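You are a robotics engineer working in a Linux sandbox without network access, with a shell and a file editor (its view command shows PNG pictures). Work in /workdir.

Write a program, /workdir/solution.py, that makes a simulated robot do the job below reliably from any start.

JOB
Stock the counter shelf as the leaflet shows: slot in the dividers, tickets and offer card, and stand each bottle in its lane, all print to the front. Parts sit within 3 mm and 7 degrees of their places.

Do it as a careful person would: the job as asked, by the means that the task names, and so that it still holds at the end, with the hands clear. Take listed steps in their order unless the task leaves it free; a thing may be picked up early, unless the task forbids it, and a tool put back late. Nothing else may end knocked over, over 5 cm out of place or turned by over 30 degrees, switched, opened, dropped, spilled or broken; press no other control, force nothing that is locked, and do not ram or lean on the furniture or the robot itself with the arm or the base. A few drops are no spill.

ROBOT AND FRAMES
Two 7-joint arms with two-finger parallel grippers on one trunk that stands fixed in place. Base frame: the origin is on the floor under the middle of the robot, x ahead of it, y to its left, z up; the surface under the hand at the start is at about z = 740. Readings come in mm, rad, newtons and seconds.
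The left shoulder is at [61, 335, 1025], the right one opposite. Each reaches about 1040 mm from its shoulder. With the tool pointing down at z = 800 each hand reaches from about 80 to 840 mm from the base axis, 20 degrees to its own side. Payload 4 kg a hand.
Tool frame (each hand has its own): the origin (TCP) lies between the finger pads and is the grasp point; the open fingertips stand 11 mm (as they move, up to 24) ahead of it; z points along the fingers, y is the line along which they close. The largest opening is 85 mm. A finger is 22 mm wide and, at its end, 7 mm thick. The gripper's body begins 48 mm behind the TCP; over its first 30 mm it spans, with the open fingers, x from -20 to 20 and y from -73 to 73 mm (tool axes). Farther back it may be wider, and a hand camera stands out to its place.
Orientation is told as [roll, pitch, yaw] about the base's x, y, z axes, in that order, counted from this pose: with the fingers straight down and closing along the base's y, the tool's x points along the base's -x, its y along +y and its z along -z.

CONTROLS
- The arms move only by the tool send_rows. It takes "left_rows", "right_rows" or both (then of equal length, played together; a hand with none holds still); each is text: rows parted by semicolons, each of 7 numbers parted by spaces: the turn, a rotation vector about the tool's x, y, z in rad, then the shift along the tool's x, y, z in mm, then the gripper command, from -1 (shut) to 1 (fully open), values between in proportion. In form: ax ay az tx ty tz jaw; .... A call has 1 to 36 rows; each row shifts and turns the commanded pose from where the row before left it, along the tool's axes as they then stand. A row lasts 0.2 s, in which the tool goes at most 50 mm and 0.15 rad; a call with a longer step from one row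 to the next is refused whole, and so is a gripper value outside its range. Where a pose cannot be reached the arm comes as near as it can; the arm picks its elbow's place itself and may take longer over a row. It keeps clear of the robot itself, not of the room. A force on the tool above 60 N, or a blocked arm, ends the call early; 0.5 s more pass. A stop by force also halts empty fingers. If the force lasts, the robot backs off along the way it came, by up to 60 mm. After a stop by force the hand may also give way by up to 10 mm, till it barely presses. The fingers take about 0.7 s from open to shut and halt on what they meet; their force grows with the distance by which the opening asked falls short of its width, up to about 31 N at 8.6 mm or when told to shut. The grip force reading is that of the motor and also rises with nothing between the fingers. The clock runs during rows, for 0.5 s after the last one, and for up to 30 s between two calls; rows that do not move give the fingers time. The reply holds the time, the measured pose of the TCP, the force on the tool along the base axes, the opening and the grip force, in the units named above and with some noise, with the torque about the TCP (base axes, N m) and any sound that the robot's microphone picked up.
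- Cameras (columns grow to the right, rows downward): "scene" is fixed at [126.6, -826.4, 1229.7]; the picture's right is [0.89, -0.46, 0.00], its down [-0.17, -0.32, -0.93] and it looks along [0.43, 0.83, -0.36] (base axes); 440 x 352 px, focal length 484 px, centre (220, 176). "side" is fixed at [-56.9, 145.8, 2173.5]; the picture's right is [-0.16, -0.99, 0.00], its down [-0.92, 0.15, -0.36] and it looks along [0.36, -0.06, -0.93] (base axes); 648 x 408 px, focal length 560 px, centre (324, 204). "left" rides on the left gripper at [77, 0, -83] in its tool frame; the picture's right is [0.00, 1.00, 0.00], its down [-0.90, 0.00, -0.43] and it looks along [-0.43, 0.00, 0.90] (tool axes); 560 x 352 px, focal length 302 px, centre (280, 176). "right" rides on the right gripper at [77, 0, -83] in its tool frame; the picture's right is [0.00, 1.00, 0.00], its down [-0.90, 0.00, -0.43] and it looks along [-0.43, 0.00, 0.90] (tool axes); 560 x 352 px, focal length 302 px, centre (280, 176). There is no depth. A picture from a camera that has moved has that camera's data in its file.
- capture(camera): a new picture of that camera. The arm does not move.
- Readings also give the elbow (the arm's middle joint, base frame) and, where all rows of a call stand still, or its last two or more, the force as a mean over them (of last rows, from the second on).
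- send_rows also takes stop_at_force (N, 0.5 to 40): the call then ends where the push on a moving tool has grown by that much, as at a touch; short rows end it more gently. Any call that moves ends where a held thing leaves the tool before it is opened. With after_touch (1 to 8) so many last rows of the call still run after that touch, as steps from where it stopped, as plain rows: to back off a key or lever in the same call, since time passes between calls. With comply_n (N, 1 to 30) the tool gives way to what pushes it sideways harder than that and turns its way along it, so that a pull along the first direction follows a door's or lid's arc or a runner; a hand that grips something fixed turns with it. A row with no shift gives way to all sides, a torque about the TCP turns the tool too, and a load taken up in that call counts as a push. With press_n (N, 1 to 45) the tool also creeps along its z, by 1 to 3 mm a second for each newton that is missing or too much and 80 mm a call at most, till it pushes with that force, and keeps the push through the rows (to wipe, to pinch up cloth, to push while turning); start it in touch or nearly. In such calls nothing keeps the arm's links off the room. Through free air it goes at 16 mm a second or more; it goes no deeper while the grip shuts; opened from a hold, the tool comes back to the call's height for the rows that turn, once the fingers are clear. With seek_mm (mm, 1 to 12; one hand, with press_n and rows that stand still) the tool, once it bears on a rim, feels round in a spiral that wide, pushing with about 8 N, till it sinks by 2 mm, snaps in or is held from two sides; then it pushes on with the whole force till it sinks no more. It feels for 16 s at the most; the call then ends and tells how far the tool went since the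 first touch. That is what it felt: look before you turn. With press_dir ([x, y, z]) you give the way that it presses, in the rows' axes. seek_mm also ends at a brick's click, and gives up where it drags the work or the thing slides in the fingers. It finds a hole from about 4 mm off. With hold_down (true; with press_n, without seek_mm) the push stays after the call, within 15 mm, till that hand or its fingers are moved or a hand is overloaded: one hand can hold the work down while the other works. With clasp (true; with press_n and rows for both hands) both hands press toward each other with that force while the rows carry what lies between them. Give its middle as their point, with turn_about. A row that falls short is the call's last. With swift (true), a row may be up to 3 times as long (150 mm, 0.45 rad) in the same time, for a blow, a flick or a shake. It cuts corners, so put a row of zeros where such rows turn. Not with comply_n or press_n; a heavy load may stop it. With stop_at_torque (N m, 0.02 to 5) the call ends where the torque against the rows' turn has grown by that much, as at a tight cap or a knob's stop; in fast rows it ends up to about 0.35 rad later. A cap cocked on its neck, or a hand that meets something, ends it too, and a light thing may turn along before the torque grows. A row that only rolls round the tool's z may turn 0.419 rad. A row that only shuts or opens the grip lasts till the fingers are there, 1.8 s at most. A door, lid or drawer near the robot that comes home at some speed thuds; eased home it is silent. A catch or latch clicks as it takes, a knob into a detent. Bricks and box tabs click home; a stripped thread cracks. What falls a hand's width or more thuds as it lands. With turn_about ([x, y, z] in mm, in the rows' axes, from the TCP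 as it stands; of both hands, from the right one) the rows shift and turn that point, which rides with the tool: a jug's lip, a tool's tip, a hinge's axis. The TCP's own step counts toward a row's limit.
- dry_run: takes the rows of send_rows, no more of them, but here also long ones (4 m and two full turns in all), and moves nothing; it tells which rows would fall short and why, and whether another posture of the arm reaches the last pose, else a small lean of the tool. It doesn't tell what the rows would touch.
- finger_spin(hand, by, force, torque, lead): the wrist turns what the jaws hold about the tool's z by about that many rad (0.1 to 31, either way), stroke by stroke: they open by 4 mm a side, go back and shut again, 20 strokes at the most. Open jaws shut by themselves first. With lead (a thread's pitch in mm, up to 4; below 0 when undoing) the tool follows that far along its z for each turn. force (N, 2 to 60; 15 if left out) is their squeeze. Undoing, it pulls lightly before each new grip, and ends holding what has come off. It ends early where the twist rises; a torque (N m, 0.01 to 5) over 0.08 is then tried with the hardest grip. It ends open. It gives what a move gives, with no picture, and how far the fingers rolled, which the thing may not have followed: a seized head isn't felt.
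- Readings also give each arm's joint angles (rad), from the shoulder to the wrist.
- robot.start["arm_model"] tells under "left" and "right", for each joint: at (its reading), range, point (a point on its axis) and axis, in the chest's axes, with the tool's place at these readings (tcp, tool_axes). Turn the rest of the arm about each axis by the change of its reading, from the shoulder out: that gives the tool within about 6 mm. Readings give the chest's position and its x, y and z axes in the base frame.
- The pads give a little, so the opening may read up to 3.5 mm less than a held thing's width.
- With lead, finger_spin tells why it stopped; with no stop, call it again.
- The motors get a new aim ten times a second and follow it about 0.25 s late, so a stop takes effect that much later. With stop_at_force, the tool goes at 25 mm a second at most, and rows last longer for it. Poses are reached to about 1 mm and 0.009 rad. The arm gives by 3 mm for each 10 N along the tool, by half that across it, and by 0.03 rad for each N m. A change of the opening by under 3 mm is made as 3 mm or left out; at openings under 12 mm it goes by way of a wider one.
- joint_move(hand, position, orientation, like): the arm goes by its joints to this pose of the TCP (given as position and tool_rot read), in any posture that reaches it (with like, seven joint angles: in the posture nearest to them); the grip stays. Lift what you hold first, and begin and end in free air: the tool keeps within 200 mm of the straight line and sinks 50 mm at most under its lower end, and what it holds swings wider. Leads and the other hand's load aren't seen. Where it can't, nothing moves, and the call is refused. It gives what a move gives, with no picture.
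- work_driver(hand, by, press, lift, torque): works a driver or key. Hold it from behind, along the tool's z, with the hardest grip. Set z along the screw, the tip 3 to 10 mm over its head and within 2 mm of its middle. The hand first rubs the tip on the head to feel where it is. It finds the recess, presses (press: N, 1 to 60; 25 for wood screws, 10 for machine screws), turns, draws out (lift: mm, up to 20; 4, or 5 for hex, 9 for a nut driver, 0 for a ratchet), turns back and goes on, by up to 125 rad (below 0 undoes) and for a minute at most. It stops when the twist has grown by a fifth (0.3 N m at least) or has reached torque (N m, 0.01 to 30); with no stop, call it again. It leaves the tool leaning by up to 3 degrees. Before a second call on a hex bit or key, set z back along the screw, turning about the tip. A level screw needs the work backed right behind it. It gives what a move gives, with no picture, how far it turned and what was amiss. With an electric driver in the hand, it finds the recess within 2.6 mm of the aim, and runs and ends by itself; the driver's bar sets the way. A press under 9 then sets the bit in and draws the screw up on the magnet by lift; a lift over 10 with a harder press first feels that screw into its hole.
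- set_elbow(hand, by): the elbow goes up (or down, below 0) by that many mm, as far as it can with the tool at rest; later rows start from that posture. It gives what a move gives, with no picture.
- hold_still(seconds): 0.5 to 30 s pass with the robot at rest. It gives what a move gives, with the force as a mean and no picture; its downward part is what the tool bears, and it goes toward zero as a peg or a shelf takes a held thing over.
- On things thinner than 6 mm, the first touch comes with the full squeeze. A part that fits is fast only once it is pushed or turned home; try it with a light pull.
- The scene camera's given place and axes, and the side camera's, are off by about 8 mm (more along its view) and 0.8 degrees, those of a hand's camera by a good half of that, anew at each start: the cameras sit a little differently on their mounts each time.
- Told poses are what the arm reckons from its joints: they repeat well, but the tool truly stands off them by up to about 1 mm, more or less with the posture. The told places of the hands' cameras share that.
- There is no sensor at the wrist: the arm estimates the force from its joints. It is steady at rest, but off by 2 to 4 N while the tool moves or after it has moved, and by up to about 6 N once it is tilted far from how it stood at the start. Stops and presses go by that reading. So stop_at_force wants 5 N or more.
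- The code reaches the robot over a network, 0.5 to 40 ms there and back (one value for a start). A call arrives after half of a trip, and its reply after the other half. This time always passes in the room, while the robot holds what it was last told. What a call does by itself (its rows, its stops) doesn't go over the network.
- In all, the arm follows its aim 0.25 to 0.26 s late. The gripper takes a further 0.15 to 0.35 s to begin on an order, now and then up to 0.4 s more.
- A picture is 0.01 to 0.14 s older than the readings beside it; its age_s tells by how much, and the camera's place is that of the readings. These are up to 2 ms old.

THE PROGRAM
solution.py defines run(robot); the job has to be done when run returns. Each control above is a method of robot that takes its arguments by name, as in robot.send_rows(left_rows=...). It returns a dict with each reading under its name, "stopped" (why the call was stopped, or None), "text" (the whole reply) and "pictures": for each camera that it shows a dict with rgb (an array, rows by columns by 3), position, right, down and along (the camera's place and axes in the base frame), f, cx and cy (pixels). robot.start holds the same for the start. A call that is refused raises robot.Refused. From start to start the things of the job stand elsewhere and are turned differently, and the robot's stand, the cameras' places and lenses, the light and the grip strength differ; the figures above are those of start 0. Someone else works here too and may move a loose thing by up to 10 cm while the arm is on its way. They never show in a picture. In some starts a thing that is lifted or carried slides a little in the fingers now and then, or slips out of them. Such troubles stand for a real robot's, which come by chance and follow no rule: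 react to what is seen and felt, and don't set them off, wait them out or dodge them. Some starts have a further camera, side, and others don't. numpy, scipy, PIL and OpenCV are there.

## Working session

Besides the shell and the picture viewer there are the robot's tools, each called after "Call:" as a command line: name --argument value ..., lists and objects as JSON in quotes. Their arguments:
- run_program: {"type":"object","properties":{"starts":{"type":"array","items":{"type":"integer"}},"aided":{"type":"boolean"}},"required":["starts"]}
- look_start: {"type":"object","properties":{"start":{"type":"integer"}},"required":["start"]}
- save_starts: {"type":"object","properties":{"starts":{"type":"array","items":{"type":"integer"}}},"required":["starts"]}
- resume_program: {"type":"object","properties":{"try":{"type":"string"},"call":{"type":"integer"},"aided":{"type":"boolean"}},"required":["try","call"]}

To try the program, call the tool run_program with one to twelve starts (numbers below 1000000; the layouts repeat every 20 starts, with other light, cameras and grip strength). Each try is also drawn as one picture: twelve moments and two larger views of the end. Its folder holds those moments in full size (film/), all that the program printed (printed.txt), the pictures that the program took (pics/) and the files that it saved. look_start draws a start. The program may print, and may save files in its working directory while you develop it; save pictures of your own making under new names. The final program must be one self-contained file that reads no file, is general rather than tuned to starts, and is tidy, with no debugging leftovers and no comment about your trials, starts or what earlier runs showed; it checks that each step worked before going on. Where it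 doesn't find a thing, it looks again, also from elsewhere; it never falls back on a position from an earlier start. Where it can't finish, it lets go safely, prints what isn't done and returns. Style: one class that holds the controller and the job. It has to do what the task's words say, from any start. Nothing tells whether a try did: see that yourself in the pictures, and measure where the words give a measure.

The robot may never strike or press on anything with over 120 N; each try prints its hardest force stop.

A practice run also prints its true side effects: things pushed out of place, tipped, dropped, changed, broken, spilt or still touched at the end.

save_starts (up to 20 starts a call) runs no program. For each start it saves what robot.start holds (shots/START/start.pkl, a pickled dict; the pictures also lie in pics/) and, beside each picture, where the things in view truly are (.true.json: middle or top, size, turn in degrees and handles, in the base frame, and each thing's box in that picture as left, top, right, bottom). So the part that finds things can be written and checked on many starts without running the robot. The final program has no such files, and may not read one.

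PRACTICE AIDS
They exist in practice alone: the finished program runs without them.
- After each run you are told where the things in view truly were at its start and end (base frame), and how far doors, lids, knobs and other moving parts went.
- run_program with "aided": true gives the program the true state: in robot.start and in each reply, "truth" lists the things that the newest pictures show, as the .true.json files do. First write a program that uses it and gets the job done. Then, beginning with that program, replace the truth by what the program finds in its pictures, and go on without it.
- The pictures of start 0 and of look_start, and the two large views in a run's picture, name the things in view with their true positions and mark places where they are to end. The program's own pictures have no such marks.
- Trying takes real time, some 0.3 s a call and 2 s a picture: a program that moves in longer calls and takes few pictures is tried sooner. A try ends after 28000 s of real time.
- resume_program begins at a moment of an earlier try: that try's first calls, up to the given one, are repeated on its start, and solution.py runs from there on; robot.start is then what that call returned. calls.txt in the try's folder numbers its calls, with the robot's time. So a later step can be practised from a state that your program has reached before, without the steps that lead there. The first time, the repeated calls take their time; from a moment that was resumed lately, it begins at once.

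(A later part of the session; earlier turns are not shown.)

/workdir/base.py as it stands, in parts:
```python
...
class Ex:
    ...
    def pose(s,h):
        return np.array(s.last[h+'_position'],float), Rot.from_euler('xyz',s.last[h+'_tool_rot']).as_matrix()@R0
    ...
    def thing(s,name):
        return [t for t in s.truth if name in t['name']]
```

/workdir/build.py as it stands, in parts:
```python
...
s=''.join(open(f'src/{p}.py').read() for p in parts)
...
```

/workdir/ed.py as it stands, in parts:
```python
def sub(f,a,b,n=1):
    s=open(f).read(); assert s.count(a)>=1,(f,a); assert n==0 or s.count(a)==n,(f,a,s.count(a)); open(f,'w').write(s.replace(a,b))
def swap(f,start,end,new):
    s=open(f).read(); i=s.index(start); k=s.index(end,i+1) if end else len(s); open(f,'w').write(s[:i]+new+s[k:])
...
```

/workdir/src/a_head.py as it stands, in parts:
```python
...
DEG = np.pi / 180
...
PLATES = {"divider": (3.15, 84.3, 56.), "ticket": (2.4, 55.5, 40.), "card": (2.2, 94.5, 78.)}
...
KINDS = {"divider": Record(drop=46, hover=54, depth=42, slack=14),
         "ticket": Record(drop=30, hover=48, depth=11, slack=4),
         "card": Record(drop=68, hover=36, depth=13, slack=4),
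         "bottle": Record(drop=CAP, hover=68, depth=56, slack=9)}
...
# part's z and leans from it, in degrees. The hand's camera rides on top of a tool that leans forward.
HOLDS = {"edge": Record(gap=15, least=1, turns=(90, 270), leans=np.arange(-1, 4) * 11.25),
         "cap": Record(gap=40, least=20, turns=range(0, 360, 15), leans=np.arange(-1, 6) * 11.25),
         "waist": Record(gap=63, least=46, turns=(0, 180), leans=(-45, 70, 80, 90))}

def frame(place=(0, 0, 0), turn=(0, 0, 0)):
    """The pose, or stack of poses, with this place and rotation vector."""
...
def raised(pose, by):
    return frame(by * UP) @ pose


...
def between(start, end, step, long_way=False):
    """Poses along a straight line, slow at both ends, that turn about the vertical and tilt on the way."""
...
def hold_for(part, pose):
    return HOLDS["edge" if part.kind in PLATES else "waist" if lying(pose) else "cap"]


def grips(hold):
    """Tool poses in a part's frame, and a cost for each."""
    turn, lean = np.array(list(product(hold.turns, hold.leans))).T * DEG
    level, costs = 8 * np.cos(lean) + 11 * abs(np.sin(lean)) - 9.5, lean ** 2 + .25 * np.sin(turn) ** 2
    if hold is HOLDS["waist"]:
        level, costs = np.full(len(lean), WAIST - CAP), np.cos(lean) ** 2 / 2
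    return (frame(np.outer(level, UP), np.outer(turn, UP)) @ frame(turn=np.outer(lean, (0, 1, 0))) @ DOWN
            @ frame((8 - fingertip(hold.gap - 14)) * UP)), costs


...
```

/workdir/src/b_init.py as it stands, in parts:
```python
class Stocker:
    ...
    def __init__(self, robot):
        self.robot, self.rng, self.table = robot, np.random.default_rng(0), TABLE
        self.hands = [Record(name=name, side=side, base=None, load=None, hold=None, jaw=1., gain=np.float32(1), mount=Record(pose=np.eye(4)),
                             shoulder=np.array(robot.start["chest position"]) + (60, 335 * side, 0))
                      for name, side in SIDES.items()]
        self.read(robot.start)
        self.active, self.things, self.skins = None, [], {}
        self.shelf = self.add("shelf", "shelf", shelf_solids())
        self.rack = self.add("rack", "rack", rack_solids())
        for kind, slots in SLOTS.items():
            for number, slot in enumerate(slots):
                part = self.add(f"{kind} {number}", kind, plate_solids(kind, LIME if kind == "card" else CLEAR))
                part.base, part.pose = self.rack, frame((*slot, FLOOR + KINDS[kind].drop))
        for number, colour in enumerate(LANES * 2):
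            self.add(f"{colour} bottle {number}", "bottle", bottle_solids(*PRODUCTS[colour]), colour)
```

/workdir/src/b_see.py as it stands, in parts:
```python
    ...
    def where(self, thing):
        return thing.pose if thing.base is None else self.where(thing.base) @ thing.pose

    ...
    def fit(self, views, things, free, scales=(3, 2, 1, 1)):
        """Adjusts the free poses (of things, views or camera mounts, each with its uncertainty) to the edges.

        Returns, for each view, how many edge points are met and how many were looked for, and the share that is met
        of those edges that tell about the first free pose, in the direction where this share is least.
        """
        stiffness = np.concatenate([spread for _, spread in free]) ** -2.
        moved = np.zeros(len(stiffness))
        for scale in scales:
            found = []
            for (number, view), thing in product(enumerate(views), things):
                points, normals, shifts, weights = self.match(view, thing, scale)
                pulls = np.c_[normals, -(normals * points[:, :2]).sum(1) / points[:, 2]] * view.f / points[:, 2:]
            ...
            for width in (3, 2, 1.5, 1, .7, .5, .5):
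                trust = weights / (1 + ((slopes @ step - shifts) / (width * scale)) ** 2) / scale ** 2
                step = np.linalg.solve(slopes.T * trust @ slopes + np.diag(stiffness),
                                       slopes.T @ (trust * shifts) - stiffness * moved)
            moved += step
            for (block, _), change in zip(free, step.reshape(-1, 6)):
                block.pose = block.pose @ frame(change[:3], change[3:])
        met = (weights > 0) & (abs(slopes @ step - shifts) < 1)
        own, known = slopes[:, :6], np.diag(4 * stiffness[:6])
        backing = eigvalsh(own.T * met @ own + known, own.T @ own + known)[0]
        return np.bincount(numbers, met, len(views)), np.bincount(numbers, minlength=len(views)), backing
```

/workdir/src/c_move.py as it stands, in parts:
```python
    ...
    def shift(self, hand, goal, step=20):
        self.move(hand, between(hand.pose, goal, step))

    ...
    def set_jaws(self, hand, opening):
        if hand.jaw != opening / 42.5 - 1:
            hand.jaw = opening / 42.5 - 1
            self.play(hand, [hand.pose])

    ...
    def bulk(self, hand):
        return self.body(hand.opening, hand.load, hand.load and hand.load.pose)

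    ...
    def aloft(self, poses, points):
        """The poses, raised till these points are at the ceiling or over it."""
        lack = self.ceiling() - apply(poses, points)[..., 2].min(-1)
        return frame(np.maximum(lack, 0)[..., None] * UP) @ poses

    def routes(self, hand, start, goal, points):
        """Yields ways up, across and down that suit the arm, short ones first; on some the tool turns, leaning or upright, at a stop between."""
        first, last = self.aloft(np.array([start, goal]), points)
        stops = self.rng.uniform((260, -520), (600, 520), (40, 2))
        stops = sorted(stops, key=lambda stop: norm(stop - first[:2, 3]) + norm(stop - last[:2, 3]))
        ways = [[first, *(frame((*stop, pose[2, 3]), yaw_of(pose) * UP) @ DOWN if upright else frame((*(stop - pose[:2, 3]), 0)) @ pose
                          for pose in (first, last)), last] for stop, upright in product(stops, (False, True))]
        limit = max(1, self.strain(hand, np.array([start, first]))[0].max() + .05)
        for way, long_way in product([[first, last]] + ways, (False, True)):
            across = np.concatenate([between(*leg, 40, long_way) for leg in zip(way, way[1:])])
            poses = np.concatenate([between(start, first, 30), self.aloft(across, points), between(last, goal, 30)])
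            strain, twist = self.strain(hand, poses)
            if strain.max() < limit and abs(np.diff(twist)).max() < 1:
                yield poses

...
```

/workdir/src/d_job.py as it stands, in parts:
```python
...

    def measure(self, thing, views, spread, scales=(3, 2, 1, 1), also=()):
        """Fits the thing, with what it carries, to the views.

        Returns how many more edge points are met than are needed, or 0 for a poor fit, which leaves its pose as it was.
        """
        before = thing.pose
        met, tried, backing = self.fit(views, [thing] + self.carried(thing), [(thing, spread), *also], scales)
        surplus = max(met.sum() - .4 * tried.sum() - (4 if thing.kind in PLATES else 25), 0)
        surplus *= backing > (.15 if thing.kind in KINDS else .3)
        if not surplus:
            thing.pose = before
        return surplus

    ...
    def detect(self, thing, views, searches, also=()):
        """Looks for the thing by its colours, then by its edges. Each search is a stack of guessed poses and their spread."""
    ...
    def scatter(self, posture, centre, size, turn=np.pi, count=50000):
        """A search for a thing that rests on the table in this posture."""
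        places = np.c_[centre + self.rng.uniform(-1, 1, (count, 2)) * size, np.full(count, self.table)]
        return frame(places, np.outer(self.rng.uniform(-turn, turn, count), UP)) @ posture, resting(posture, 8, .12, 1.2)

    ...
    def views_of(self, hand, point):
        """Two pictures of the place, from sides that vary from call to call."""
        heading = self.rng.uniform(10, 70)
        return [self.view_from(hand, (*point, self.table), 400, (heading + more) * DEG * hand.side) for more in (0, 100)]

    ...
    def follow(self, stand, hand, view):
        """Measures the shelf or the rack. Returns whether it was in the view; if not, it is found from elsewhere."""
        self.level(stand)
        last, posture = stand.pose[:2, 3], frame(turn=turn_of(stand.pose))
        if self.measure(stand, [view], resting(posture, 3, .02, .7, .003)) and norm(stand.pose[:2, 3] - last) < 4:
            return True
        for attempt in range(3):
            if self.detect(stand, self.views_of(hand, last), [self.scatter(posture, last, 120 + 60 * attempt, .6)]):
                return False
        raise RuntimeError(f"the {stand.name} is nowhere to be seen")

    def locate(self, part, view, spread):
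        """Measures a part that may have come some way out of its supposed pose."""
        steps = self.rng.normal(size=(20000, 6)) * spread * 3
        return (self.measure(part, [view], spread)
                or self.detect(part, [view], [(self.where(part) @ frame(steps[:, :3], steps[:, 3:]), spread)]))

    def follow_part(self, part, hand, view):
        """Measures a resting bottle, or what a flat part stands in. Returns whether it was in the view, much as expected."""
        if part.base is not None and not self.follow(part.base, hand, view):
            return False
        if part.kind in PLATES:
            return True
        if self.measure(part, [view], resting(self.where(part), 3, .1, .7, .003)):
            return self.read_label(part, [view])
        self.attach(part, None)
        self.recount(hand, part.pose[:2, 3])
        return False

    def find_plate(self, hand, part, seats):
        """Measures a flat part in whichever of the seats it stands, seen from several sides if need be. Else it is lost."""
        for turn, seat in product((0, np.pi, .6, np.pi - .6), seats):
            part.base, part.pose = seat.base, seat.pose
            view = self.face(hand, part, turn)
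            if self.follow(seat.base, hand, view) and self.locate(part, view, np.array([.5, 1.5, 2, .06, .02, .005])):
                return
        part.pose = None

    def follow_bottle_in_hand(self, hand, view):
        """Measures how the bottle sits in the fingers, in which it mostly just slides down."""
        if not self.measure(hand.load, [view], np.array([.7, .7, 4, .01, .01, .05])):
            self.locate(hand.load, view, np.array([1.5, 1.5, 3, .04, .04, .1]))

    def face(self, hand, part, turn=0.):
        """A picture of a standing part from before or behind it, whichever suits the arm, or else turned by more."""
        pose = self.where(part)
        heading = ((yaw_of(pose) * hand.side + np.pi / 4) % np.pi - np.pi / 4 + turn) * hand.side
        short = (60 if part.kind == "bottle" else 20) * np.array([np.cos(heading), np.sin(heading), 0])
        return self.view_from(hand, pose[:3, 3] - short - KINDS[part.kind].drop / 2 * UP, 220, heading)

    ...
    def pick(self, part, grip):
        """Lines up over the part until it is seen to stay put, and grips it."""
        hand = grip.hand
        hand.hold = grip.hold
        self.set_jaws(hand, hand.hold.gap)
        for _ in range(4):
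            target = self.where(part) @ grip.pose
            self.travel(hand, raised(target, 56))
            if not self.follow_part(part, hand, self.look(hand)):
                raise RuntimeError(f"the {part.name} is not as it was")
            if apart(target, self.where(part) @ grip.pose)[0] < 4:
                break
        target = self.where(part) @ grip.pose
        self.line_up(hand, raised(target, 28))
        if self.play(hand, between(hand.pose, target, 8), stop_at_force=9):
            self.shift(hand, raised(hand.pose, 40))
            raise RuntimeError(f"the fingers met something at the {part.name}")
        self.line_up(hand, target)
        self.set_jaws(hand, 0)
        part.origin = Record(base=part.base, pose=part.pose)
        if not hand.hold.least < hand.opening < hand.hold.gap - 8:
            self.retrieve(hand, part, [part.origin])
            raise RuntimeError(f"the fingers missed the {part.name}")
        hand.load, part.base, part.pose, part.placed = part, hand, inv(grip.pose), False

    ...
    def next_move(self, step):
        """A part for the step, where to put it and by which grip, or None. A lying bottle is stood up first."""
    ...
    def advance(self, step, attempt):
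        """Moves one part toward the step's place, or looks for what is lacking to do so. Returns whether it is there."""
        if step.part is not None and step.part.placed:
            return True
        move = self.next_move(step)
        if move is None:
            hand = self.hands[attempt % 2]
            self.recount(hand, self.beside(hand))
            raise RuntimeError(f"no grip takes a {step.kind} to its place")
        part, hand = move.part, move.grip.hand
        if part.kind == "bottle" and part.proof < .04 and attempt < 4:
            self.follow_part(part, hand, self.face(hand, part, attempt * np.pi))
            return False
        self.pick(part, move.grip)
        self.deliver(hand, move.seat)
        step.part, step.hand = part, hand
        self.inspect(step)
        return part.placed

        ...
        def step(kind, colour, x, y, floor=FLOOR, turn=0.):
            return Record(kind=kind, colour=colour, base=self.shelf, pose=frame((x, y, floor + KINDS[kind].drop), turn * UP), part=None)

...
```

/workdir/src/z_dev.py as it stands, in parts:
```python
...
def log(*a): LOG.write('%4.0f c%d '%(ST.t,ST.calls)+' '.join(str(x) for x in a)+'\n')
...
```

```bash
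cd /workdir && cat src/z_dev.py src/x_reds.py build.py ed.py lg.sh l.sh; cat rp.py
```

```text
# ======== development only
import pickle, time, traceback, os
np.set_printoptions(precision=1,suppress=True,linewidth=200)
LOG=open('log.txt','w',buffering=1); T0=time.time(); ST=Record(t=0,truth=[],n=0,calls=0,reply=None,depth=0,last=None)
def log(*a): LOG.write('%4.0f c%d '%(ST.t,ST.calls)+' '.join(str(x) for x in a)+'\n')
def desc(p): return '%s y%.1f t%.1f'%(np.round(p[:3,3],1),np.degrees(np.arctan2(-p[0,1],p[1,1])),np.degrees(np.arccos(np.clip(p[2,2],-1,1))))
MID={'shelf':87,'bottle':75-CAP,'divider':-18,'ticket':-10,'card':-29}
def terr(s,t):
    if t.kind not in MID or t.pose is None: return ''
    p=s.where(t); c=apply(p,np.array([[0,0,MID[t.kind]]]))[0]
    T=[x for x in ST.truth if t.kind in x['name'].split()[-1]]
    if not T: return ''
    x=min(T,key=lambda x:norm(c-x['centre']))
    if norm(c-x['centre'])>40: return 'T?'
    return 'Terr %s %.0f tt%s'%(c-x['centre'],(np.degrees(np.arctan2(-p[0,1],p[1,1]))-x['yaw']-90+180)%360-180,x['tilt'])
def overlay(e,v,things,z=2):
    im=cv2.resize(np.uint8(v.rgb.clip(0,255))[:,:,::-1],None,fx=z,fy=z,interpolation=cv2.INTER_CUBIC)
    for t in things:
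        P,N,s,w=e.match(v,t,1)
        for u,ok in zip((e.pixels(v,P)+.5)*z-.5,(w>0)&(abs(s)<1)): cv2.circle(im,tuple(int(round(a)) for a in u),1,(0,255,0) if ok else (255,0,255),-1)
    return im
class Wrap:
    def __init__(s,r): s.r=r; s.start=r.start; s.Refused=r.Refused
    def __getattr__(s,name):
        def f(**k):
            r=getattr(s.r,name)(**k); ST.calls+=1
            if r.get('truth'): ST.truth=r['truth']
            if 't' in r: ST.t=r['t']; ST.reply=r
            if name=='dry_run':
                if 'short' in r['text']: log('DRY',r['text'][:260].replace('\n',' | '))
            elif r.get('stopped'): log('  stopped:',r['stopped'][:75],[r[h+'_grip_width'] for h in SIDES],[r[h+'_position'] for h in SIDES if h+'_rows' in k])
            snd=[x for x in r['text'].split('\n') if 'sound' in x or 'heard' in x]
            if snd: log('  SOUND',snd)
            return r
        return f
class Dev(Stocker):
    def look(s,hand):
        v=super().look(hand); ST.n+=1; v.n=ST.n; ST.last=v
        q=ST.reply[hand.name+'_joint angles']; st,tw=s.strain(hand,hand.pose[None])
        log(' look#%d'%v.n,hand.name,desc(hand.pose@DOWN),'w',hand.opening,'q567',np.round(q[4:],1),'model %.1f s%.2f'%(tw[0],st[0]))
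        os.makedirs('v',exist_ok=True)
        pickle.dump(dict(rgb=np.uint8((v.rgb/hand.gain).round().clip(0,255)),gain=hand.gain,pose=v.pose,mount=hand.mount.pose,f=v.f,centre=v.centre,hand=hand.name,tool=hand.pose,opening=hand.opening,truth=ST.truth,table=s.table,
            things=[(t.name,t.kind,t.colour,t.pose,t.base and t.base.name) for t in s.things]),open('v/%03d.pkl'%v.n,'wb'))
        return v
    def fit(s,views,things,free,scales=(3,2,1,1)):
        b=free[0][0].pose; r=super().fit(views,things,free,scales); t=free[0][0]; d=inv(b)@t.pose
        if len(free)>4: log('  calib',np.round(100*r[0]/(r[1]+1)),[(h.mount.pose[:3,3],turn_of(h.mount.pose)*1e3) for h in s.hands],desc(s.shelf.pose),terr(s,s.shelf),desc(s.rack.pose))
        elif r[0].sum()>.35*r[1].sum() or len(scales)<5: log('  fit',t.name,'%d/%d b%.2f'%(r[0].sum(),r[1].sum(),r[2]),'d',d[:3,3],np.degrees(turn_of(d)),desc(s.where(t)) if len(views)>1 or t.base is None and norm(d[:3,3])>3 else '',terr(s,t))
        return r
    def search(s,t,*a):
        r=super().search(t,*a); log('  search',t.name,np.round(r[1][:3]*100),desc(r[0][0])) if r[1][0]>0 else 0; return r
    def pick(s,part,grip):
        hand=grip.hand; log('PICK',part.name,part.colour,hand.name,'%.2f'%part.proof,desc(s.where(part)),'grip',desc(grip.pose@DOWN)); super().pick(part,grip); log('  held w',hand.opening,terr(s,part))
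    def let_go(s,hand,base=None):
        p=hand.load
        if p: log('  release',desc(inv(s.where(base))@s.where(p) if base else s.where(p)),'F',ST.reply[hand.name+'_ft_force'],terr(s,p))
        super().let_go(hand,base)
    def follow_bottle_in_hand(s,hand,view):
        super().follow_bottle_in_hand(hand,view); p=hand.load
        log('  LOAD',hand.name,'w',hand.opening,'in tool',desc(DOWN@p.pose),'world tilt %.0f'%np.degrees(np.arccos(s.where(p)[2,2])),terr(s,p))
    def lower(s,hand,goal,height):
        r=super().lower(hand,goal,height); log('  LOWER %.1f'%r,terr(s,hand.load)); return r
    def inspect(s,step):
        super().inspect(step); part=step.part; d=inv(s.where(step))@s.where(part) if part.pose is not None else np.eye(4); log('INSPECT',part.name,part.placed,d[:3,3],np.degrees(turn_of(d)),terr(s,part),'real %.0f cpu %.0f'%(time.time()-T0,time.process_time()))
    def read_label(s,b,v):
        r=super().read_label(b,v)
        if not r: log('  label flipped',b.name,'%.2f'%b.proof,terr(s,b))
        return r
_print=print
def print(*a): log('PRINT',*a); _print(*a)
def run(robot):
    try: Dev(Wrap(robot)).work()
    except Exception: log(traceback.format_exc()); _print(traceback.format_exc()[-500:])
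    log('END real %.0f'%(time.time()-T0))

_leaf=Stocker.leaflet
Stocker.leaflet=lambda e:[s for s in _leaf(e) if s.kind=='bottle' and s.colour=='red' or s.kind=='card']
import sys
parts=['a_head','b_init','b_see','c_move','d_job']+([] if 'final' in sys.argv else ['z_dev'])
s=''.join(open(f'src/{p}.py').read() for p in parts)
for a in sys.argv[1:]:
    if a!='final': s+=open(f'src/x_{a}.py').read()
open('solution.py','w').write(s)
compile(s,'solution.py','exec')
def sub(f,a,b,n=1):
    s=open(f).read(); assert s.count(a)>=1,(f,a); assert n==0 or s.count(a)==n,(f,a,s.count(a)); open(f,'w').write(s.replace(a,b))
def swap(f,start,end,new):
    s=open(f).read(); i=s.index(start); k=s.index(end,i+1) if end else len(s); open(f,'w').write(s[:i]+new+s[k:])
A='src/a_head.py'; B='src/b_see.py'; I='src/b_init.py'; C='src/c_move.py'; D='src/d_job.py'; Z='src/z_dev.py'
#!/bin/bash
# lg.sh RUN PATTERN : condensed logs
for d in runs/$1*; do echo "== $d"; grep -E "$2" $d/log.txt | sed -E 's/in tool//; s/grip .* (t[0-9.]+)$/grip \1/; s/ T\?//; s/  +/ /g; s/\[ /[/g; s/ \]/]/g' | cut -c1-${3:-130}; done
#!/bin/bash
# l.sh RUN_START FROM_CALL TO_CALL [EXCLUDE] [width]
awk -v a=$2 -v b=$3 '{c=substr($2,2)+0; if(c>=a&&c<=b)print}' runs/$1/log.txt | grep -vE "${4:-look#|search}" | sed -E 's/  +/ /g; s/\[ /[/g; s/ \]/]/g; s/stopped: stopped in (row [0-9]+).{0,20}: the (force|held)[^[]*/stop \1 \2 /; s/ T\?//; s/^ *[0-9]+ //' | cut -c1-${5:-115}
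"replay harness: e,v=replay(run,n)"
import pickle,time,sys,glob
exec(compile(''.join(open(f'src/{p}.py').read() for p in ['a_head','b_init','b_see','c_move','d_job']),'src','exec'))
from mont import mont
np.set_printoptions(precision=2,suppress=True,linewidth=170)
def desc(p): return '%s y%.1f t%.1f'%(np.round(p[:3,3],1),np.degrees(np.arctan2(-p[0,1],p[1,1])),np.degrees(np.arccos(np.clip(p[2,2],-1,1))))
def data(run,n): return pickle.load(open(glob.glob(f'runs/{run}*')[0]+'/v/%03d.pkl'%n,'rb'))
def replay(run,n):
    class R: start=pickle.load(open('shots/11/start.pkl','rb')); Refused=KeyError
    e=Stocker(R()); d=data(run,n); e.table=d['table']; e.by={t.name:t for t in e.things+e.hands}
    for name,kind,col,pose,base in d['things']:
        if kind=='ticket' and col:
            t=e.by[name]=e.by[name[name.index('ticket'):]]; t.name=name; t.colour=col; t.solids=plate_solids(kind,PRODUCTS[col][0])
    for name,kind,col,pose,base in d['things']:
        t=e.by[name]; t.pose=pose; t.base=base and e.by[base]
        if base in SIDES: t.base.load=t
    return e,view(e,run,n)
def view(e,run,n,cal=None):
    d=data(run,n); c=data(run,cal) if cal else d; h=e.by[d['hand']]; h.pose=d['tool']; h.opening=d['opening']; h.mount.pose=c['mount']; h.gain=c['gain']; e.truth=d['truth']; e.hand=h
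    v=Record(pose=d['pose'],mount=h.mount,f=d['f'],centre=d['centre'],rgb=np.float32(d['rgb'])*h.gain); v.hidden=e.cover(v,hand_solids(h.opening),h.pose,9); return v
def show(e,v,things=None,z=2,scale=1):
    im=cv2.resize(np.uint8(v.rgb.clip(0,255))[:,:,::-1],None,fx=z,fy=z,interpolation=cv2.INTER_CUBIC)
    for t in (e.found() if things is None else things):
        P,N,s,w=e.match(v,t,scale)
        for u,ok in zip((e.pixels(v,P)+.5)*z-.5,(w>0)&(abs(s)<1)): cv2.circle(im,tuple(int(round(a)) for a in u),1 if z>2 else 0,(0,255,0) if ok else (255,0,255),-1)
    return im
def pics(run,ns,cols=2,z=1): mont([cv2.putText(cv2.resize(data(run,n)['rgb'][:,:,::-1],None,fx=z,fy=z),str(n),(4,16),0,.6,(0,0,255)) for n in ns],cols,1,'tmp/m.png')
```

```bash
cd /workdir && cp -r src src_old015 && python - <<'E'
from ed import *
sub(D,"""        self.set_jaws(hand, hand.hold.gap)
        self.shift(hand, raised(hand.pose, 45))
""","""        self.set_jaws(hand, hand.hold.gap)
        self.shift(hand, self.aloft(hand.pose, self.bulk(hand)))
""")
sub(C,"across = np.concatenate([between(*leg, 40, long_way) for leg in zip(way, way[1:])])",
"across = np.concatenate([between(*way[k:k + 2], 40, long_way and 2 * k + 2 == len(way)) for k in range(len(way) - 1)])")
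sub(A,'''HOLDS = {"edge": Record(gap=15, least=1, turns=(90, 270), leans=np.arange(-1, 4) * 11.25),
         "cap": Record(gap=40, least=20, turns=range(0, 360, 15), leans=np.arange(-1, 6) * 11.25),
         "waist": Record(gap=63, least=46, turns=(0, 180), leans=(-45, 70, 80, 90))}''',
'''HOLDS = {kind: Record(gap=15, least=1, reach=reach, turns=(90, 270), leans=np.arange(-1, 4) * 11.25)
         for kind, reach in (("divider", 24), ("ticket", 15), ("card", 24))}
HOLDS["cap"] = Record(gap=40, least=20, reach=9.5, turns=range(0, 360, 15), leans=np.arange(-1, 6) * 11.25)
HOLDS["waist"] = Record(gap=63, least=46, reach=0, turns=(0, 180), leans=(-45, 70, 80, 90))''')
sub(A,'HOLDS["edge" if part.kind in PLATES else','HOLDS[part.kind if part.kind in PLATES else')
sub(A,"11 * abs(np.sin(lean)) - 9.5,","11 * abs(np.sin(lean)) - hold.reach,")
E
cat t11.py; cat t10.py; sed -n 1,60p sv.py
```

```text
from rp import *
import random,re
src=open('src/b_see.py').read().replace("        own, known =","        self.dbg = slopes, met, stiffness\n        own, known =")
exec('class S2(Stocker):\n'+src); Stocker.fit=S2.fit
def back(e,cols):
    s,m,st=e.dbg; own=s[:,cols]; pr=np.diag(st[cols])*4
    return eigvalsh(own.T*m@own+pr,own.T@own+pr)[0]
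T=[];F=[]
for run in sys.argv[1:]:
  log=open(f'runs/{run}/log.txt').read(); seen=set()
  for n,name in re.findall(r'look#(\d+).*\n(?:.*(?:LOAD|fit \w+ bottle).*\n)*.*fit (shelf|rack) \d+/\d+ b[\d.]+ d \[[^]]*\] \[[^]]*\] +(?:Terr|\n)',log):
    n=int(n); e,v=replay(run,n); st=e.by[name]; key=tuple((e.hand.pose[:3,3]/8).round())
    if key in seen: continue
    seen.add(key); p0=st.pose.copy(); sp=resting(p0,3,.02,.7,.003)
    m,t,b=e.fit([v],[st]+e.carried(st),[(st,sp)]); p1=st.pose.copy()
    T.append((back(e,[0,1]),back(e,[0,1,5]),b,m.sum()/t.sum(),int(run[-2:]),n))
    for d in ((0,12,0),(0,-25,0),(0,40,0)):
        st.pose=p1@frame(d); g=st.pose; m,t,b=e.fit([v],[st]+e.carried(st),[(st,sp)])
        if apart(st.pose,g)[0]<4 and m.sum()>.4*t.sum()+25: F.append((back(e,[0,1]),back(e,[0,1,5]),b,m.sum()/t.sum(),int(run[-2:]),n))
T=np.array(T);F=np.array(F); print(len(T),len(F)); print('true low\n',T[np.argsort(T[:,0])[:5]]); print('false high\n',F[np.argsort(-F[:,0])[:5]]); print(np.percentile(F[:,:4],[50,90,97],axis=0))
"offline plan of the whole job from saved survey states"
from rp import *
from sv import survey
import os
def state(run):
    f=f'tmp/state_{run}.pkl'
    if not os.path.exists(f):
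        e=survey(run,False); pickle.dump([(t.name,t.colour,t.pose,t.proof) for t in e.things],open(f,'wb'))
    class R: start=pickle.load(open('shots/11/start.pkl','rb')); Refused=KeyError
    e=Stocker(R())
    for t,(n,c,p,pr) in zip(e.things,pickle.load(open(f,'rb'))): t.name,t.colour,t.pose,t.proof=n,c,p,pr
    return e
if __name__=='__main__':
  for run in sys.argv[1:]:
    e=state(run); o=[]; t0=time.time()
    for step in e.leaflet():
        for k in range(3):
            m=e.next_move(step)
            if m is None: o.append('NONE-'+step.kind+str(step.colour)); break
            part,seat,hand,grip=m.part,m.seat,m.grip.hand,m.grip.pose; e.active=hand.name
            ends=np.array([e.where(part),e.where(seat)]); st=e.strain(hand,np.concatenate([ends,e.aloft(ends,vertices(part))])@grip)[0].max()
            o.append('%s%s%d%s/%d%s'%(part.kind[0] if part.kind!='bottle' else part.colour[0].upper(),hand.name[0],round(np.degrees(np.arccos(-grip[2,2]))),'' if seat is step else '@%d'%np.degrees(yaw_of(e.where(seat))),st*10,'' if seat is step else '>' if seat.base else '>>'))
            part.base,part.pose=seat.base,seat.pose
            if seat is step: part.placed=True; break
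    print(run[-2:],'%.0fs'%(time.time()-t0),' '.join(o),'proof',np.round(sorted(t.proof for t in e.found() if t.kind=='bottle')[:3],2))
"offline survey on saved views"
from rp import *
def survey(run,verbose=True,first=1):
    class R: start=pickle.load(open('shots/11/start.pkl','rb')); Refused=KeyError
    e=Stocker(R()); e.by={t.name:t for t in e.things+e.hands}; n=[first-1]; e.views=[]
    def vf(hand,*a,**k):
        n[0]+=1; v=view(e,run,n[0],first); e.views.append(v); return v
    e.view_from=vf; t0=time.time(); f=e.fit; s=e.search
    def fit(views,things,free,scales=(3,2,1,1)):
        r=f(views,things,free,scales)
        if verbose: print('%5.1f fit'%(time.time()-t0),getattr(free[0][0],'name','calib'),r[0].sum(),r[1].sum(),np.round(r[0]/(r[1]+1),2) if len(free)>1 else '')
        return r
    def search(t,*a):
        r=s(t,*a)
        if verbose: print('%5.1f search'%(time.time()-t0),t.name,np.round(r[1][:4]*100),desc(r[0][0]) if len(r[0]) else '')
        return r
    e.fit=fit; e.search=search; e.recount=lambda *a:0; e.survey(0); e.time=time.time()-t0
    return e
if __name__=='__main__':
    e=survey(sys.argv[1])
    for t in e.things: print(t.name,t.pose is not None and desc(e.where(t)))
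```

```bash
cd /workdir && python - <<'E'
from ed import *
sub(B,"""        own, known = slopes[:, :6], np.diag(4 * stiffness[:6])""","""        own, known = slopes[:, :2], np.diag(4 * stiffness[:2])""")
sub(B,"of those edges that tell about the first free pose, in the direction where this share is least.","of those edges that tell where the first free pose is, in the direction between its x and y where this is least.")
sub(D,"""    def measure(self, thing, views, spread, scales=(3, 2, 1, 1), also=()):""","""    def measure(self, thing, views, spread, scales=(3, 2, 1, 1), also=()):""")
sub(D,"surplus *= backing > (.15 if thing.kind in KINDS else .3)","surplus *= backing > (.15 if thing.kind in KINDS else .28 * .6 ** self.false_alarms)")
sub(D,"""            if self.detect(stand, self.views_of(hand, last), [self.scatter(posture, last, 120 + 60 * attempt, .6)]):
                return False""","""            if self.detect(stand, self.views_of(hand, last), [self.scatter(posture, last, 120 + 60 * attempt, .6)]):
                self.false_alarms = self.false_alarms + 1 if norm(stand.pose[:2, 3] - last) < 2 else 0
                return False""")
sub(I,"self.active, self.things, self.skins = None, [], {}","self.active, self.things, self.skins, self.false_alarms = None, [], {}, 0")
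sub(D,"""        step.part, step.hand = part, hand
""","""        step.part, step.hand, self.false_alarms = part, hand, 0
""")
swap(D,"    def locate(self","    def follow_part",'''    def detect_near(self, part, view, spread):
        """Looks for a part that may have come some way out of its supposed pose."""
        steps = self.rng.normal(size=(10000, 6)) * spread * 3
        return self.detect(part, [view], [(self.where(part) @ frame(steps[:, :3], steps[:, 3:]), spread)])

''')
sub(D,"self.locate(part, view, np.array([.5, 1.5, 2, .06, .02, .005]))","self.detect_near(part, view, np.array([.5, 1.5, 2, .06, .02, .005]))")
sub(D,"self.locate(hand.load, view,","self.detect_near(hand.load, view,")
sub(D,"short = (60 if part.kind == \"bottle\" else 20) * np.array([np.cos(heading), np.sin(heading), 0])","short = 60 * np.array([np.cos(heading), np.sin(heading), 0])")
E
python build.py && export OMP_NUM_THREADS=1 OPENBLAS_NUM_THREADS=1 && (python t10.py 009_start2{0..4} > tmp/a.txt 2>&1 & python t10.py 009_start2{5..9} > tmp/b.txt 2>&1; wait; cat tmp/a.txt tmp/b.txt)
```

```text
20 3s dr0/3 dr11/8 dr0/8 NONE-dividerNone tr11/4 tr11/5 tr11/7 tl11/6 tl0/6 Rl70@-80/6>> Rl11/3 Rl70@-100/6>> Rl11/3 Br11/3 Gr11/3 Yr11/6 Rr45@59/7>> Rl11/3 Rl70@-100/7>> Rl11/4 Br11/4 NONE-bottlegreen Yr23/6 cl11/3 proof [0.01 0.03 0.08]
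21 2s dl11/2 dl11/6 dl11/5 NONE-dividerNone tl11/1 tl0/2 tl11/2 tl11/4 tr0/1 Rl70@-59/6>> Rl34/6 Rl80@-80/6>> Rl34/5 Bl34/3 Gr34/3 Yr23/6 Rl70@-100/7>> Rl34/4 Rl70@-80/6>> Rl23/4 Br45/5 Gr34/3 Yr22/3 cr34/6 proof [0.02 0.03 0.04]
22 2s dl11/5 dl11/6 dl11/7 NONE-dividerNone tl11/2 tl0/1 tl11/1 tl11/3 tr0/2 Rl80@-80/5>> Rl34/6 Rl70@-100/6>> Rl23/5 Br34/4 Gr34/3 Yr23/6 Rr70@100/8>> Rr34/5 Rl80@-100/7>> Rl23/4 Br23/6 NONE-bottlegreen Yr22/2 cl23/6 proof [0.02 0.03 0.06]
23 3s dr11/5 dr11/5 dr11/6 NONE-dividerNone tr0/4 tl0/1 tl11/2 tl11/3 tr11/1 Rl80@-100/6>> Rl34/6 Rl70@-100/7>> Rl23/4 Br22/3 Gr23/2 Yr11/3 Rr45@100/9>> Rr23/4 Rl70@-100/8>> Rl23/5 Br11/5 Gr11/3 Yr11/2 cr11/5 proof [0.03 0.05 0.05]
24 3s dl11/5 dr11/4 dr0/5 NONE-dividerNone tl11/3 tl0/1 tl0/1 tl0/1 tl0/4 Rl80@-100/7>> Rl23/4 Rl70@-100/6>> Rl11/5 Bl23/5 Gr22/4 Yr23/4 Rl80@-80/6>> Rl23/5 Rl70@-100/7>> Rl11/3 Br23/7 Gr23/4 Yr11/4 cl11/5 proof [0.04 0.06 0.1 ]
25 2s dr11/4 dr11/3 dr11/4 NONE-dividerNone tr0/5 tr0/5 tr0/3 tr11/0 tr11/2 Rr45@80/5>> Rl34/5 Rl80@-100/6>> Rl34/5 Br22/4 Gr23/3 Yr11/3 Rl70@-100/8>> Rl34/4 Rl70@-100/7>> Rl23/5 Br11/6 Gr11/4 Yr11/2 cr11/4 proof [0.   0.04 0.06]
26 3s dl11/4 dl11/6 dl11/6 NONE-dividerNone tl11/4 tl0/2 tl11/4 tl11/4 tr0/3 Rl70@-80/6>> Rl34/5 Rl70@-80/5>> Rl23/7 Br34/6 Gr34/6 Yr34/8 Rr45@100/5>> Rr34/5 Rl80@-100/7>> Rl23/5 Br23/8 NONE-bottlegreen Yr34@80/3>> Yr34/6 cl34/6 proof [0.   0.01 0.03]
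27 2s dl11/7 dr11/5 dr0/5 NONE-dividerNone tl0/2 tl0/0 tl0/2 tl0/2 tl11/3 Rl70@-100/6>> Rl23/5 Rl70@-80/6>> Rl23/4 Bl34/3 Gr34/3 Yr11/7 Rl70@-100/8>> Rl23/4 Rl80@-100/7>> Rl11/4 Br23/6 Gr22/4 Yr11/5 cl11/5 proof [0.   0.03 0.08]
28 2s dl11/6 dr11/3 dr0/5 NONE-dividerNone tl11/1 tl0/0 tl0/2 tl11/3 tr11/0 Rl70@-80/6>> Rl34/5 Rl80@-100/6>> Rl23/4 Br23/6 Gr23/4 Yr23/2 Rl70@-100/8>> Rl23/5 Rl80@-100/7>> Rl23/4 Br22/4 Gr23/2 Yr11/3 cr11/5 proof [0.04 0.05 0.06]
29 3s dl11/3 dl11/7 dl11/6 NONE-dividerNone tl11/3 tl11/3 tl11/4 tr11/2 tr0/2 Rl80@-80/5>> Rl34/6 Rl70@59/7>> Rl34/4 Bl34/4 Gr34/5 Yr34/7 Rl80@-100/7>> Rl34/5 Rl70@-80/6>> Rl23/5 Br45/7 NONE-bottlegreen Yr34/5 cr34/7 proof [0.01 0.02 0.03]
```

```bash
cd /workdir && python - <<'E'
from ed import *
sub(A,'''HOLDS = {kind: Record(gap=15, least=1, reach=reach, turns=(90, 270), leans=np.arange(-1, 4) * 11.25)
         for kind, reach in (("divider", 24), ("ticket", 15), ("card", 24))}
HOLDS["cap"] = Record(gap=40, least=20, reach=9.5, turns=range(0, 360, 15), leans=np.arange(-1, 6) * 11.25)
HOLDS["waist"] = Record(gap=63, least=46, reach=0, turns=(0, 180), leans=(-45, 70, 80, 90))''',
'''HOLDS = {"edge": Record(gap=15, least=1, turns=(90, 270), leans=np.arange(-1, 4) * 11.25, reaches=(22, 15, 9.5)),
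         "cap": Record(gap=40, least=20, turns=range(0, 360, 15), leans=np.arange(-1, 6) * 11.25, reaches=(9.5,)),
         "waist": Record(gap=63, least=46, turns=(0, 180), leans=(-45, 70, 80, 90), reaches=(0,))}''')
sub(A,'HOLDS[part.kind if part.kind in PLATES else','HOLDS["edge" if part.kind in PLATES else')
swap(A,"    turn, lean = np.array(list(product(hold.turns","    if hold is HOLDS",'''    turn, lean, reach = np.array(list(product(hold.turns, hold.leans, hold.reaches))).T * [[DEG], [DEG], [1]]
    level, costs = 8 * np.cos(lean) + 11 * abs(np.sin(lean)) - reach, lean ** 2 + .25 * np.sin(turn) ** 2 + (reach.max() - reach) / 50
''')
E
python build.py && export OMP_NUM_THREADS=1 OPENBLAS_NUM_THREADS=1 && sed -i "s/o.append('%s%s%d%s\/%d%s'%(part.kind\[0\] if part.kind!='bottle' else part.colour\[0\].upper(),/o.append('%s%s%d%s\/%d%s'%(part.kind[0]+'%d'%(10-apply(grip,np.array([[0,0,24.]]))[0,2]) if part.kind!='bottle' else part.colour[0].upper(),/" t10.py && (python t10.py 009_start2{0..4} > tmp/a.txt 2>&1 & python t10.py 009_start2{5..9} > tmp/b.txt 2>&1; wait; cat tmp/a.txt tmp/b.txt | cut -c1-120)
```

```text
20 3s d31r0/3 d31r0/5 d31l0/7 d31l0/7 t21r11/4 t21r11/5 t21r11/7 t21l11/6 t24l0/6 Rl70@-80/6>> Rl11/3 Rl70@-100/6>> Rl11
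21 2s d28l11/2 d31l0/7 d28l11/5 d26l23/4 t21l11/1 t24l0/2 t21l11/2 t21l11/4 t24r0/1 Rl70@-59/6>> Rl34/6 Rl80@-80/6>> Rl3
22 2s d31l0/3 d21l11/5 d28l11/5 d28l11/7 t21l11/2 t24l0/1 t21l11/1 t21l11/3 t24r0/2 Rl80@-80/5>> Rl34/6 Rl70@-100/6>> Rl
23 2s d31l0/2 d31r0/6 d28r11/6 d28r11/7 t24r0/4 t24l0/1 t21l11/2 t21l11/3 t21r11/1 Rl80@-100/6>> Rl34/6 Rl70@-100/7>> Rl
24 3s d31l0/3 d31l0/6 d28r11/3 d31r0/5 t21l11/3 t24l0/1 t24l0/1 t24l0/1 t24l0/4 Rl80@-100/7>> Rl23/4 Rl70@-100/6>> Rl11/
25 2s d28r11/4 d31r0/4 d28r11/4 d28r11/4 t24r0/5 t24r0/5 t24r0/3 t21r11/0 t21r11/2 Rr45@80/5>> Rl34/5 Rl80@-100/6>> Rl34
26 3s d28l11/4 d21l11/5 d28l11/6 d28r11/6 t21l11/4 t24l0/2 t21l11/4 t21l11/4 t24r0/3 Rl70@-80/6>> Rl34/5 Rl70@-80/5>> Rl
27 2s d31l0/3 d21l11/5 d28r11/4 d31r0/6 t24l0/2 t24l0/0 t24l0/2 t24l0/2 t21l11/3 Rl70@-100/6>> Rl23/5 Rl70@-80/6>> Rl23/
28 2s d31l0/3 d31l0/6 d28r11/4 d31r0/6 t21l11/1 t24l0/0 t24l0/2 t21l11/3 t21r11/0 Rl70@-80/6>> Rl34/5 Rl80@-100/6>> Rl23
29 3s d28l11/4 d21l11/7 d28l11/6 d26l23/5 t21l11/3 t21l11/3 t21l11/4 t21r11/2 t24r0/2 Rl80@-80/5>> Rl34/6 Rl70@59/7>> Rl
```

```bash
cd /workdir && python - <<'E'
from ed import *
sub(Z,"    def read_label(s,b,v):","""    def advance(s,step,attempt):
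        if step.kind in PLATES and not (step.part and step.part.placed) and s.next_move(step) is None or attempt>5: log('SKIP',step.kind,step.colour); step.part=step.part or s.things[-1]; step.hand=s.hands[0]; return True
        return super().advance(step,attempt)
    def read_label(s,b,v):""")
E
python build.py reds
```

```text
(no output)
```

Call:
run_program --starts '[20,29]' --aided true

```text
start 20: the program ran to its end; ended at 706 s after 381 calls; force stops 0; side effects: none; picture: runs/016_start20/film.png
truly, at the start (base frame, mm): counter shelf middle [577.0, 26.0, 827.0], turned 85.0 degrees; shelf divider middle [340.0, 150.0, 776.0], turned -84.0 degrees; shelf divider middle [377.0, 155.0, 776.0], turned -84.0 degrees; shelf divider middle [351.0, 49.0, 776.0], turned -84.0 degrees; shelf divider middle [388.0, 53.0, 776.0], turned -84.0 degrees; shelf ticket middle [408.0, -128.0, 768.0], turned -84.0 degrees; shelf ticket middle [362.0, -52.0, 768.0], turned -84.0 degrees; shelf ticket middle [441.0, -84.0, 768.0], turned -84.0 degrees; shelf ticket middle [370.0, -132.0, 768.0], turned -84.0 degrees; shelf ticket middle [399.0, -48.0, 768.0], turned -84.0 degrees; special offer card middle [421.0, 108.0, 787.0], turned -84.0 degrees; small toilet gel bottle middle [452.0, -243.0, 819.0], turned -64.0 degrees; small toilet gel bottle middle [547.0, -329.0, 819.0], turned 116.0 degrees; small floor cleaner bottle middle [463.0, -338.0, 819.0], turned -9.0 degrees; small floor cleaner bottle middle [621.0, -224.0, 819.0], turned -119.0 degrees; small dish liquid bottle middle [546.0, -216.0, 819.0], turned -130.0 degrees
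truly, at the end (base frame, mm): counter shelf middle [577.0, 26.0, 827.0], turned 85.0 degrees; shelf divider middle [340.0, 150.0, 776.0], turned -84.0 degrees; shelf divider middle [378.0, 155.0, 776.0], turned -84.0 degrees; shelf divider middle [351.0, 49.0, 776.0], turned -84.0 degrees; shelf divider middle [388.0, 53.0, 776.0], turned -84.0 degrees; shelf ticket middle [408.0, -128.0, 768.0], turned -84.0 degrees; shelf ticket middle [362.0, -52.0, 768.0], turned -84.0 degrees; shelf ticket middle [441.0, -84.0, 768.0], turned -84.0 degrees; shelf ticket middle [370.0, -132.0, 768.0], turned -84.0 degrees; shelf ticket middle [399.0, -48.0, 768.0], turned -84.0 degrees; special offer card middle [512.0, 45.0, 947.0], turned 85.0 degrees; small toilet gel bottle middle [452.0, -243.0, 819.0], turned -64.0 degrees; small toilet gel bottle middle [547.0, -329.0, 819.0], turned 116.0 degrees; small floor cleaner bottle middle [463.0, -338.0, 819.0], turned -9.0 degrees; small floor cleaner bottle middle [621.0, -224.0, 819.0], turned -119.0 degrees; small dish liquid bottle middle [546.0, -216.0, 819.0], turned -130.0 degrees

start 29: the program ran to its end; ended at 1074 s after 607 calls; force stops 0; side effects: none; picture: runs/016_start29/film.png
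truly, at the start (base frame, mm): counter shelf middle [647.0, 17.0, 827.0], turned -97.0 degrees; shelf divider middle [457.0, 176.0, 776.0], turned -95.0 degrees; shelf divider middle [495.0, 173.0, 776.0], turned -95.0 degrees; shelf divider middle [447.0, 75.0, 776.0], turned -95.0 degrees; shelf divider middle [485.0, 71.0, 776.0], turned -95.0 degrees; shelf ticket middle [468.0, -110.0, 768.0], turned -95.0 degrees; shelf ticket middle [438.0, -27.0, 768.0], turned -95.0 degrees; shelf ticket middle [509.0, -74.0, 768.0], turned -95.0 degrees; shelf ticket middle [430.0, -106.0, 768.0], turned -95.0 degrees; shelf ticket middle [475.0, -30.0, 768.0], turned -95.0 degrees; special offer card middle [528.0, 118.0, 787.0], turned -95.0 degrees; small toilet gel bottle middle [512.0, -249.0, 819.0], turned -74.0 degrees; small toilet gel bottle middle [592.0, -333.0, 819.0], turned 6.0 degrees; small floor cleaner bottle middle [506.0, -345.0, 819.0], turned -19.0 degrees; small floor cleaner bottle middle [682.0, -260.0, 819.0], turned -129.0 degrees; small dish liquid bottle middle [597.0, -255.0, 819.0], turned 36.0 degrees
truly, at the end (base frame, mm): counter shelf middle [647.0, 17.0, 827.0], turned -97.0 degrees; shelf divider middle [457.0, 176.0, 776.0], turned -95.0 degrees; shelf divider middle [495.0, 173.0, 776.0], turned -95.0 degrees; shelf divider middle [447.0, 75.0, 776.0], turned -95.0 degrees; shelf divider middle [485.0, 71.0, 776.0], turned -95.0 degrees; shelf ticket middle [468.0, -110.0, 768.0], turned -95.0 degrees; shelf ticket middle [438.0, -27.0, 768.0], turned -95.0 degrees; shelf ticket middle [509.0, -74.0, 768.0], turned -95.0 degrees; shelf ticket middle [430.0, -106.0, 768.0], turned -95.0 degrees; shelf ticket middle [475.0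, -30.0, 768.0], turned -95.0 degrees; special offer card middle [712.0, 10.0, 940.0], turned -97.0 degrees; small toilet gel bottle middle [512.0, -249.0, 819.0], turned -74.0 degrees; small toilet gel bottle middle [592.0, -333.0, 819.0], turned 6.0 degrees; small floor cleaner bottle middle [506.0, -345.0, 819.0], turned -19.0 degrees; small floor cleaner bottle middle [682.0, -260.0, 819.0], turned -129.0 degrees; small dish liquid bottle middle [597.0, -255.0, 819.0], turned 36.0 degrees
```

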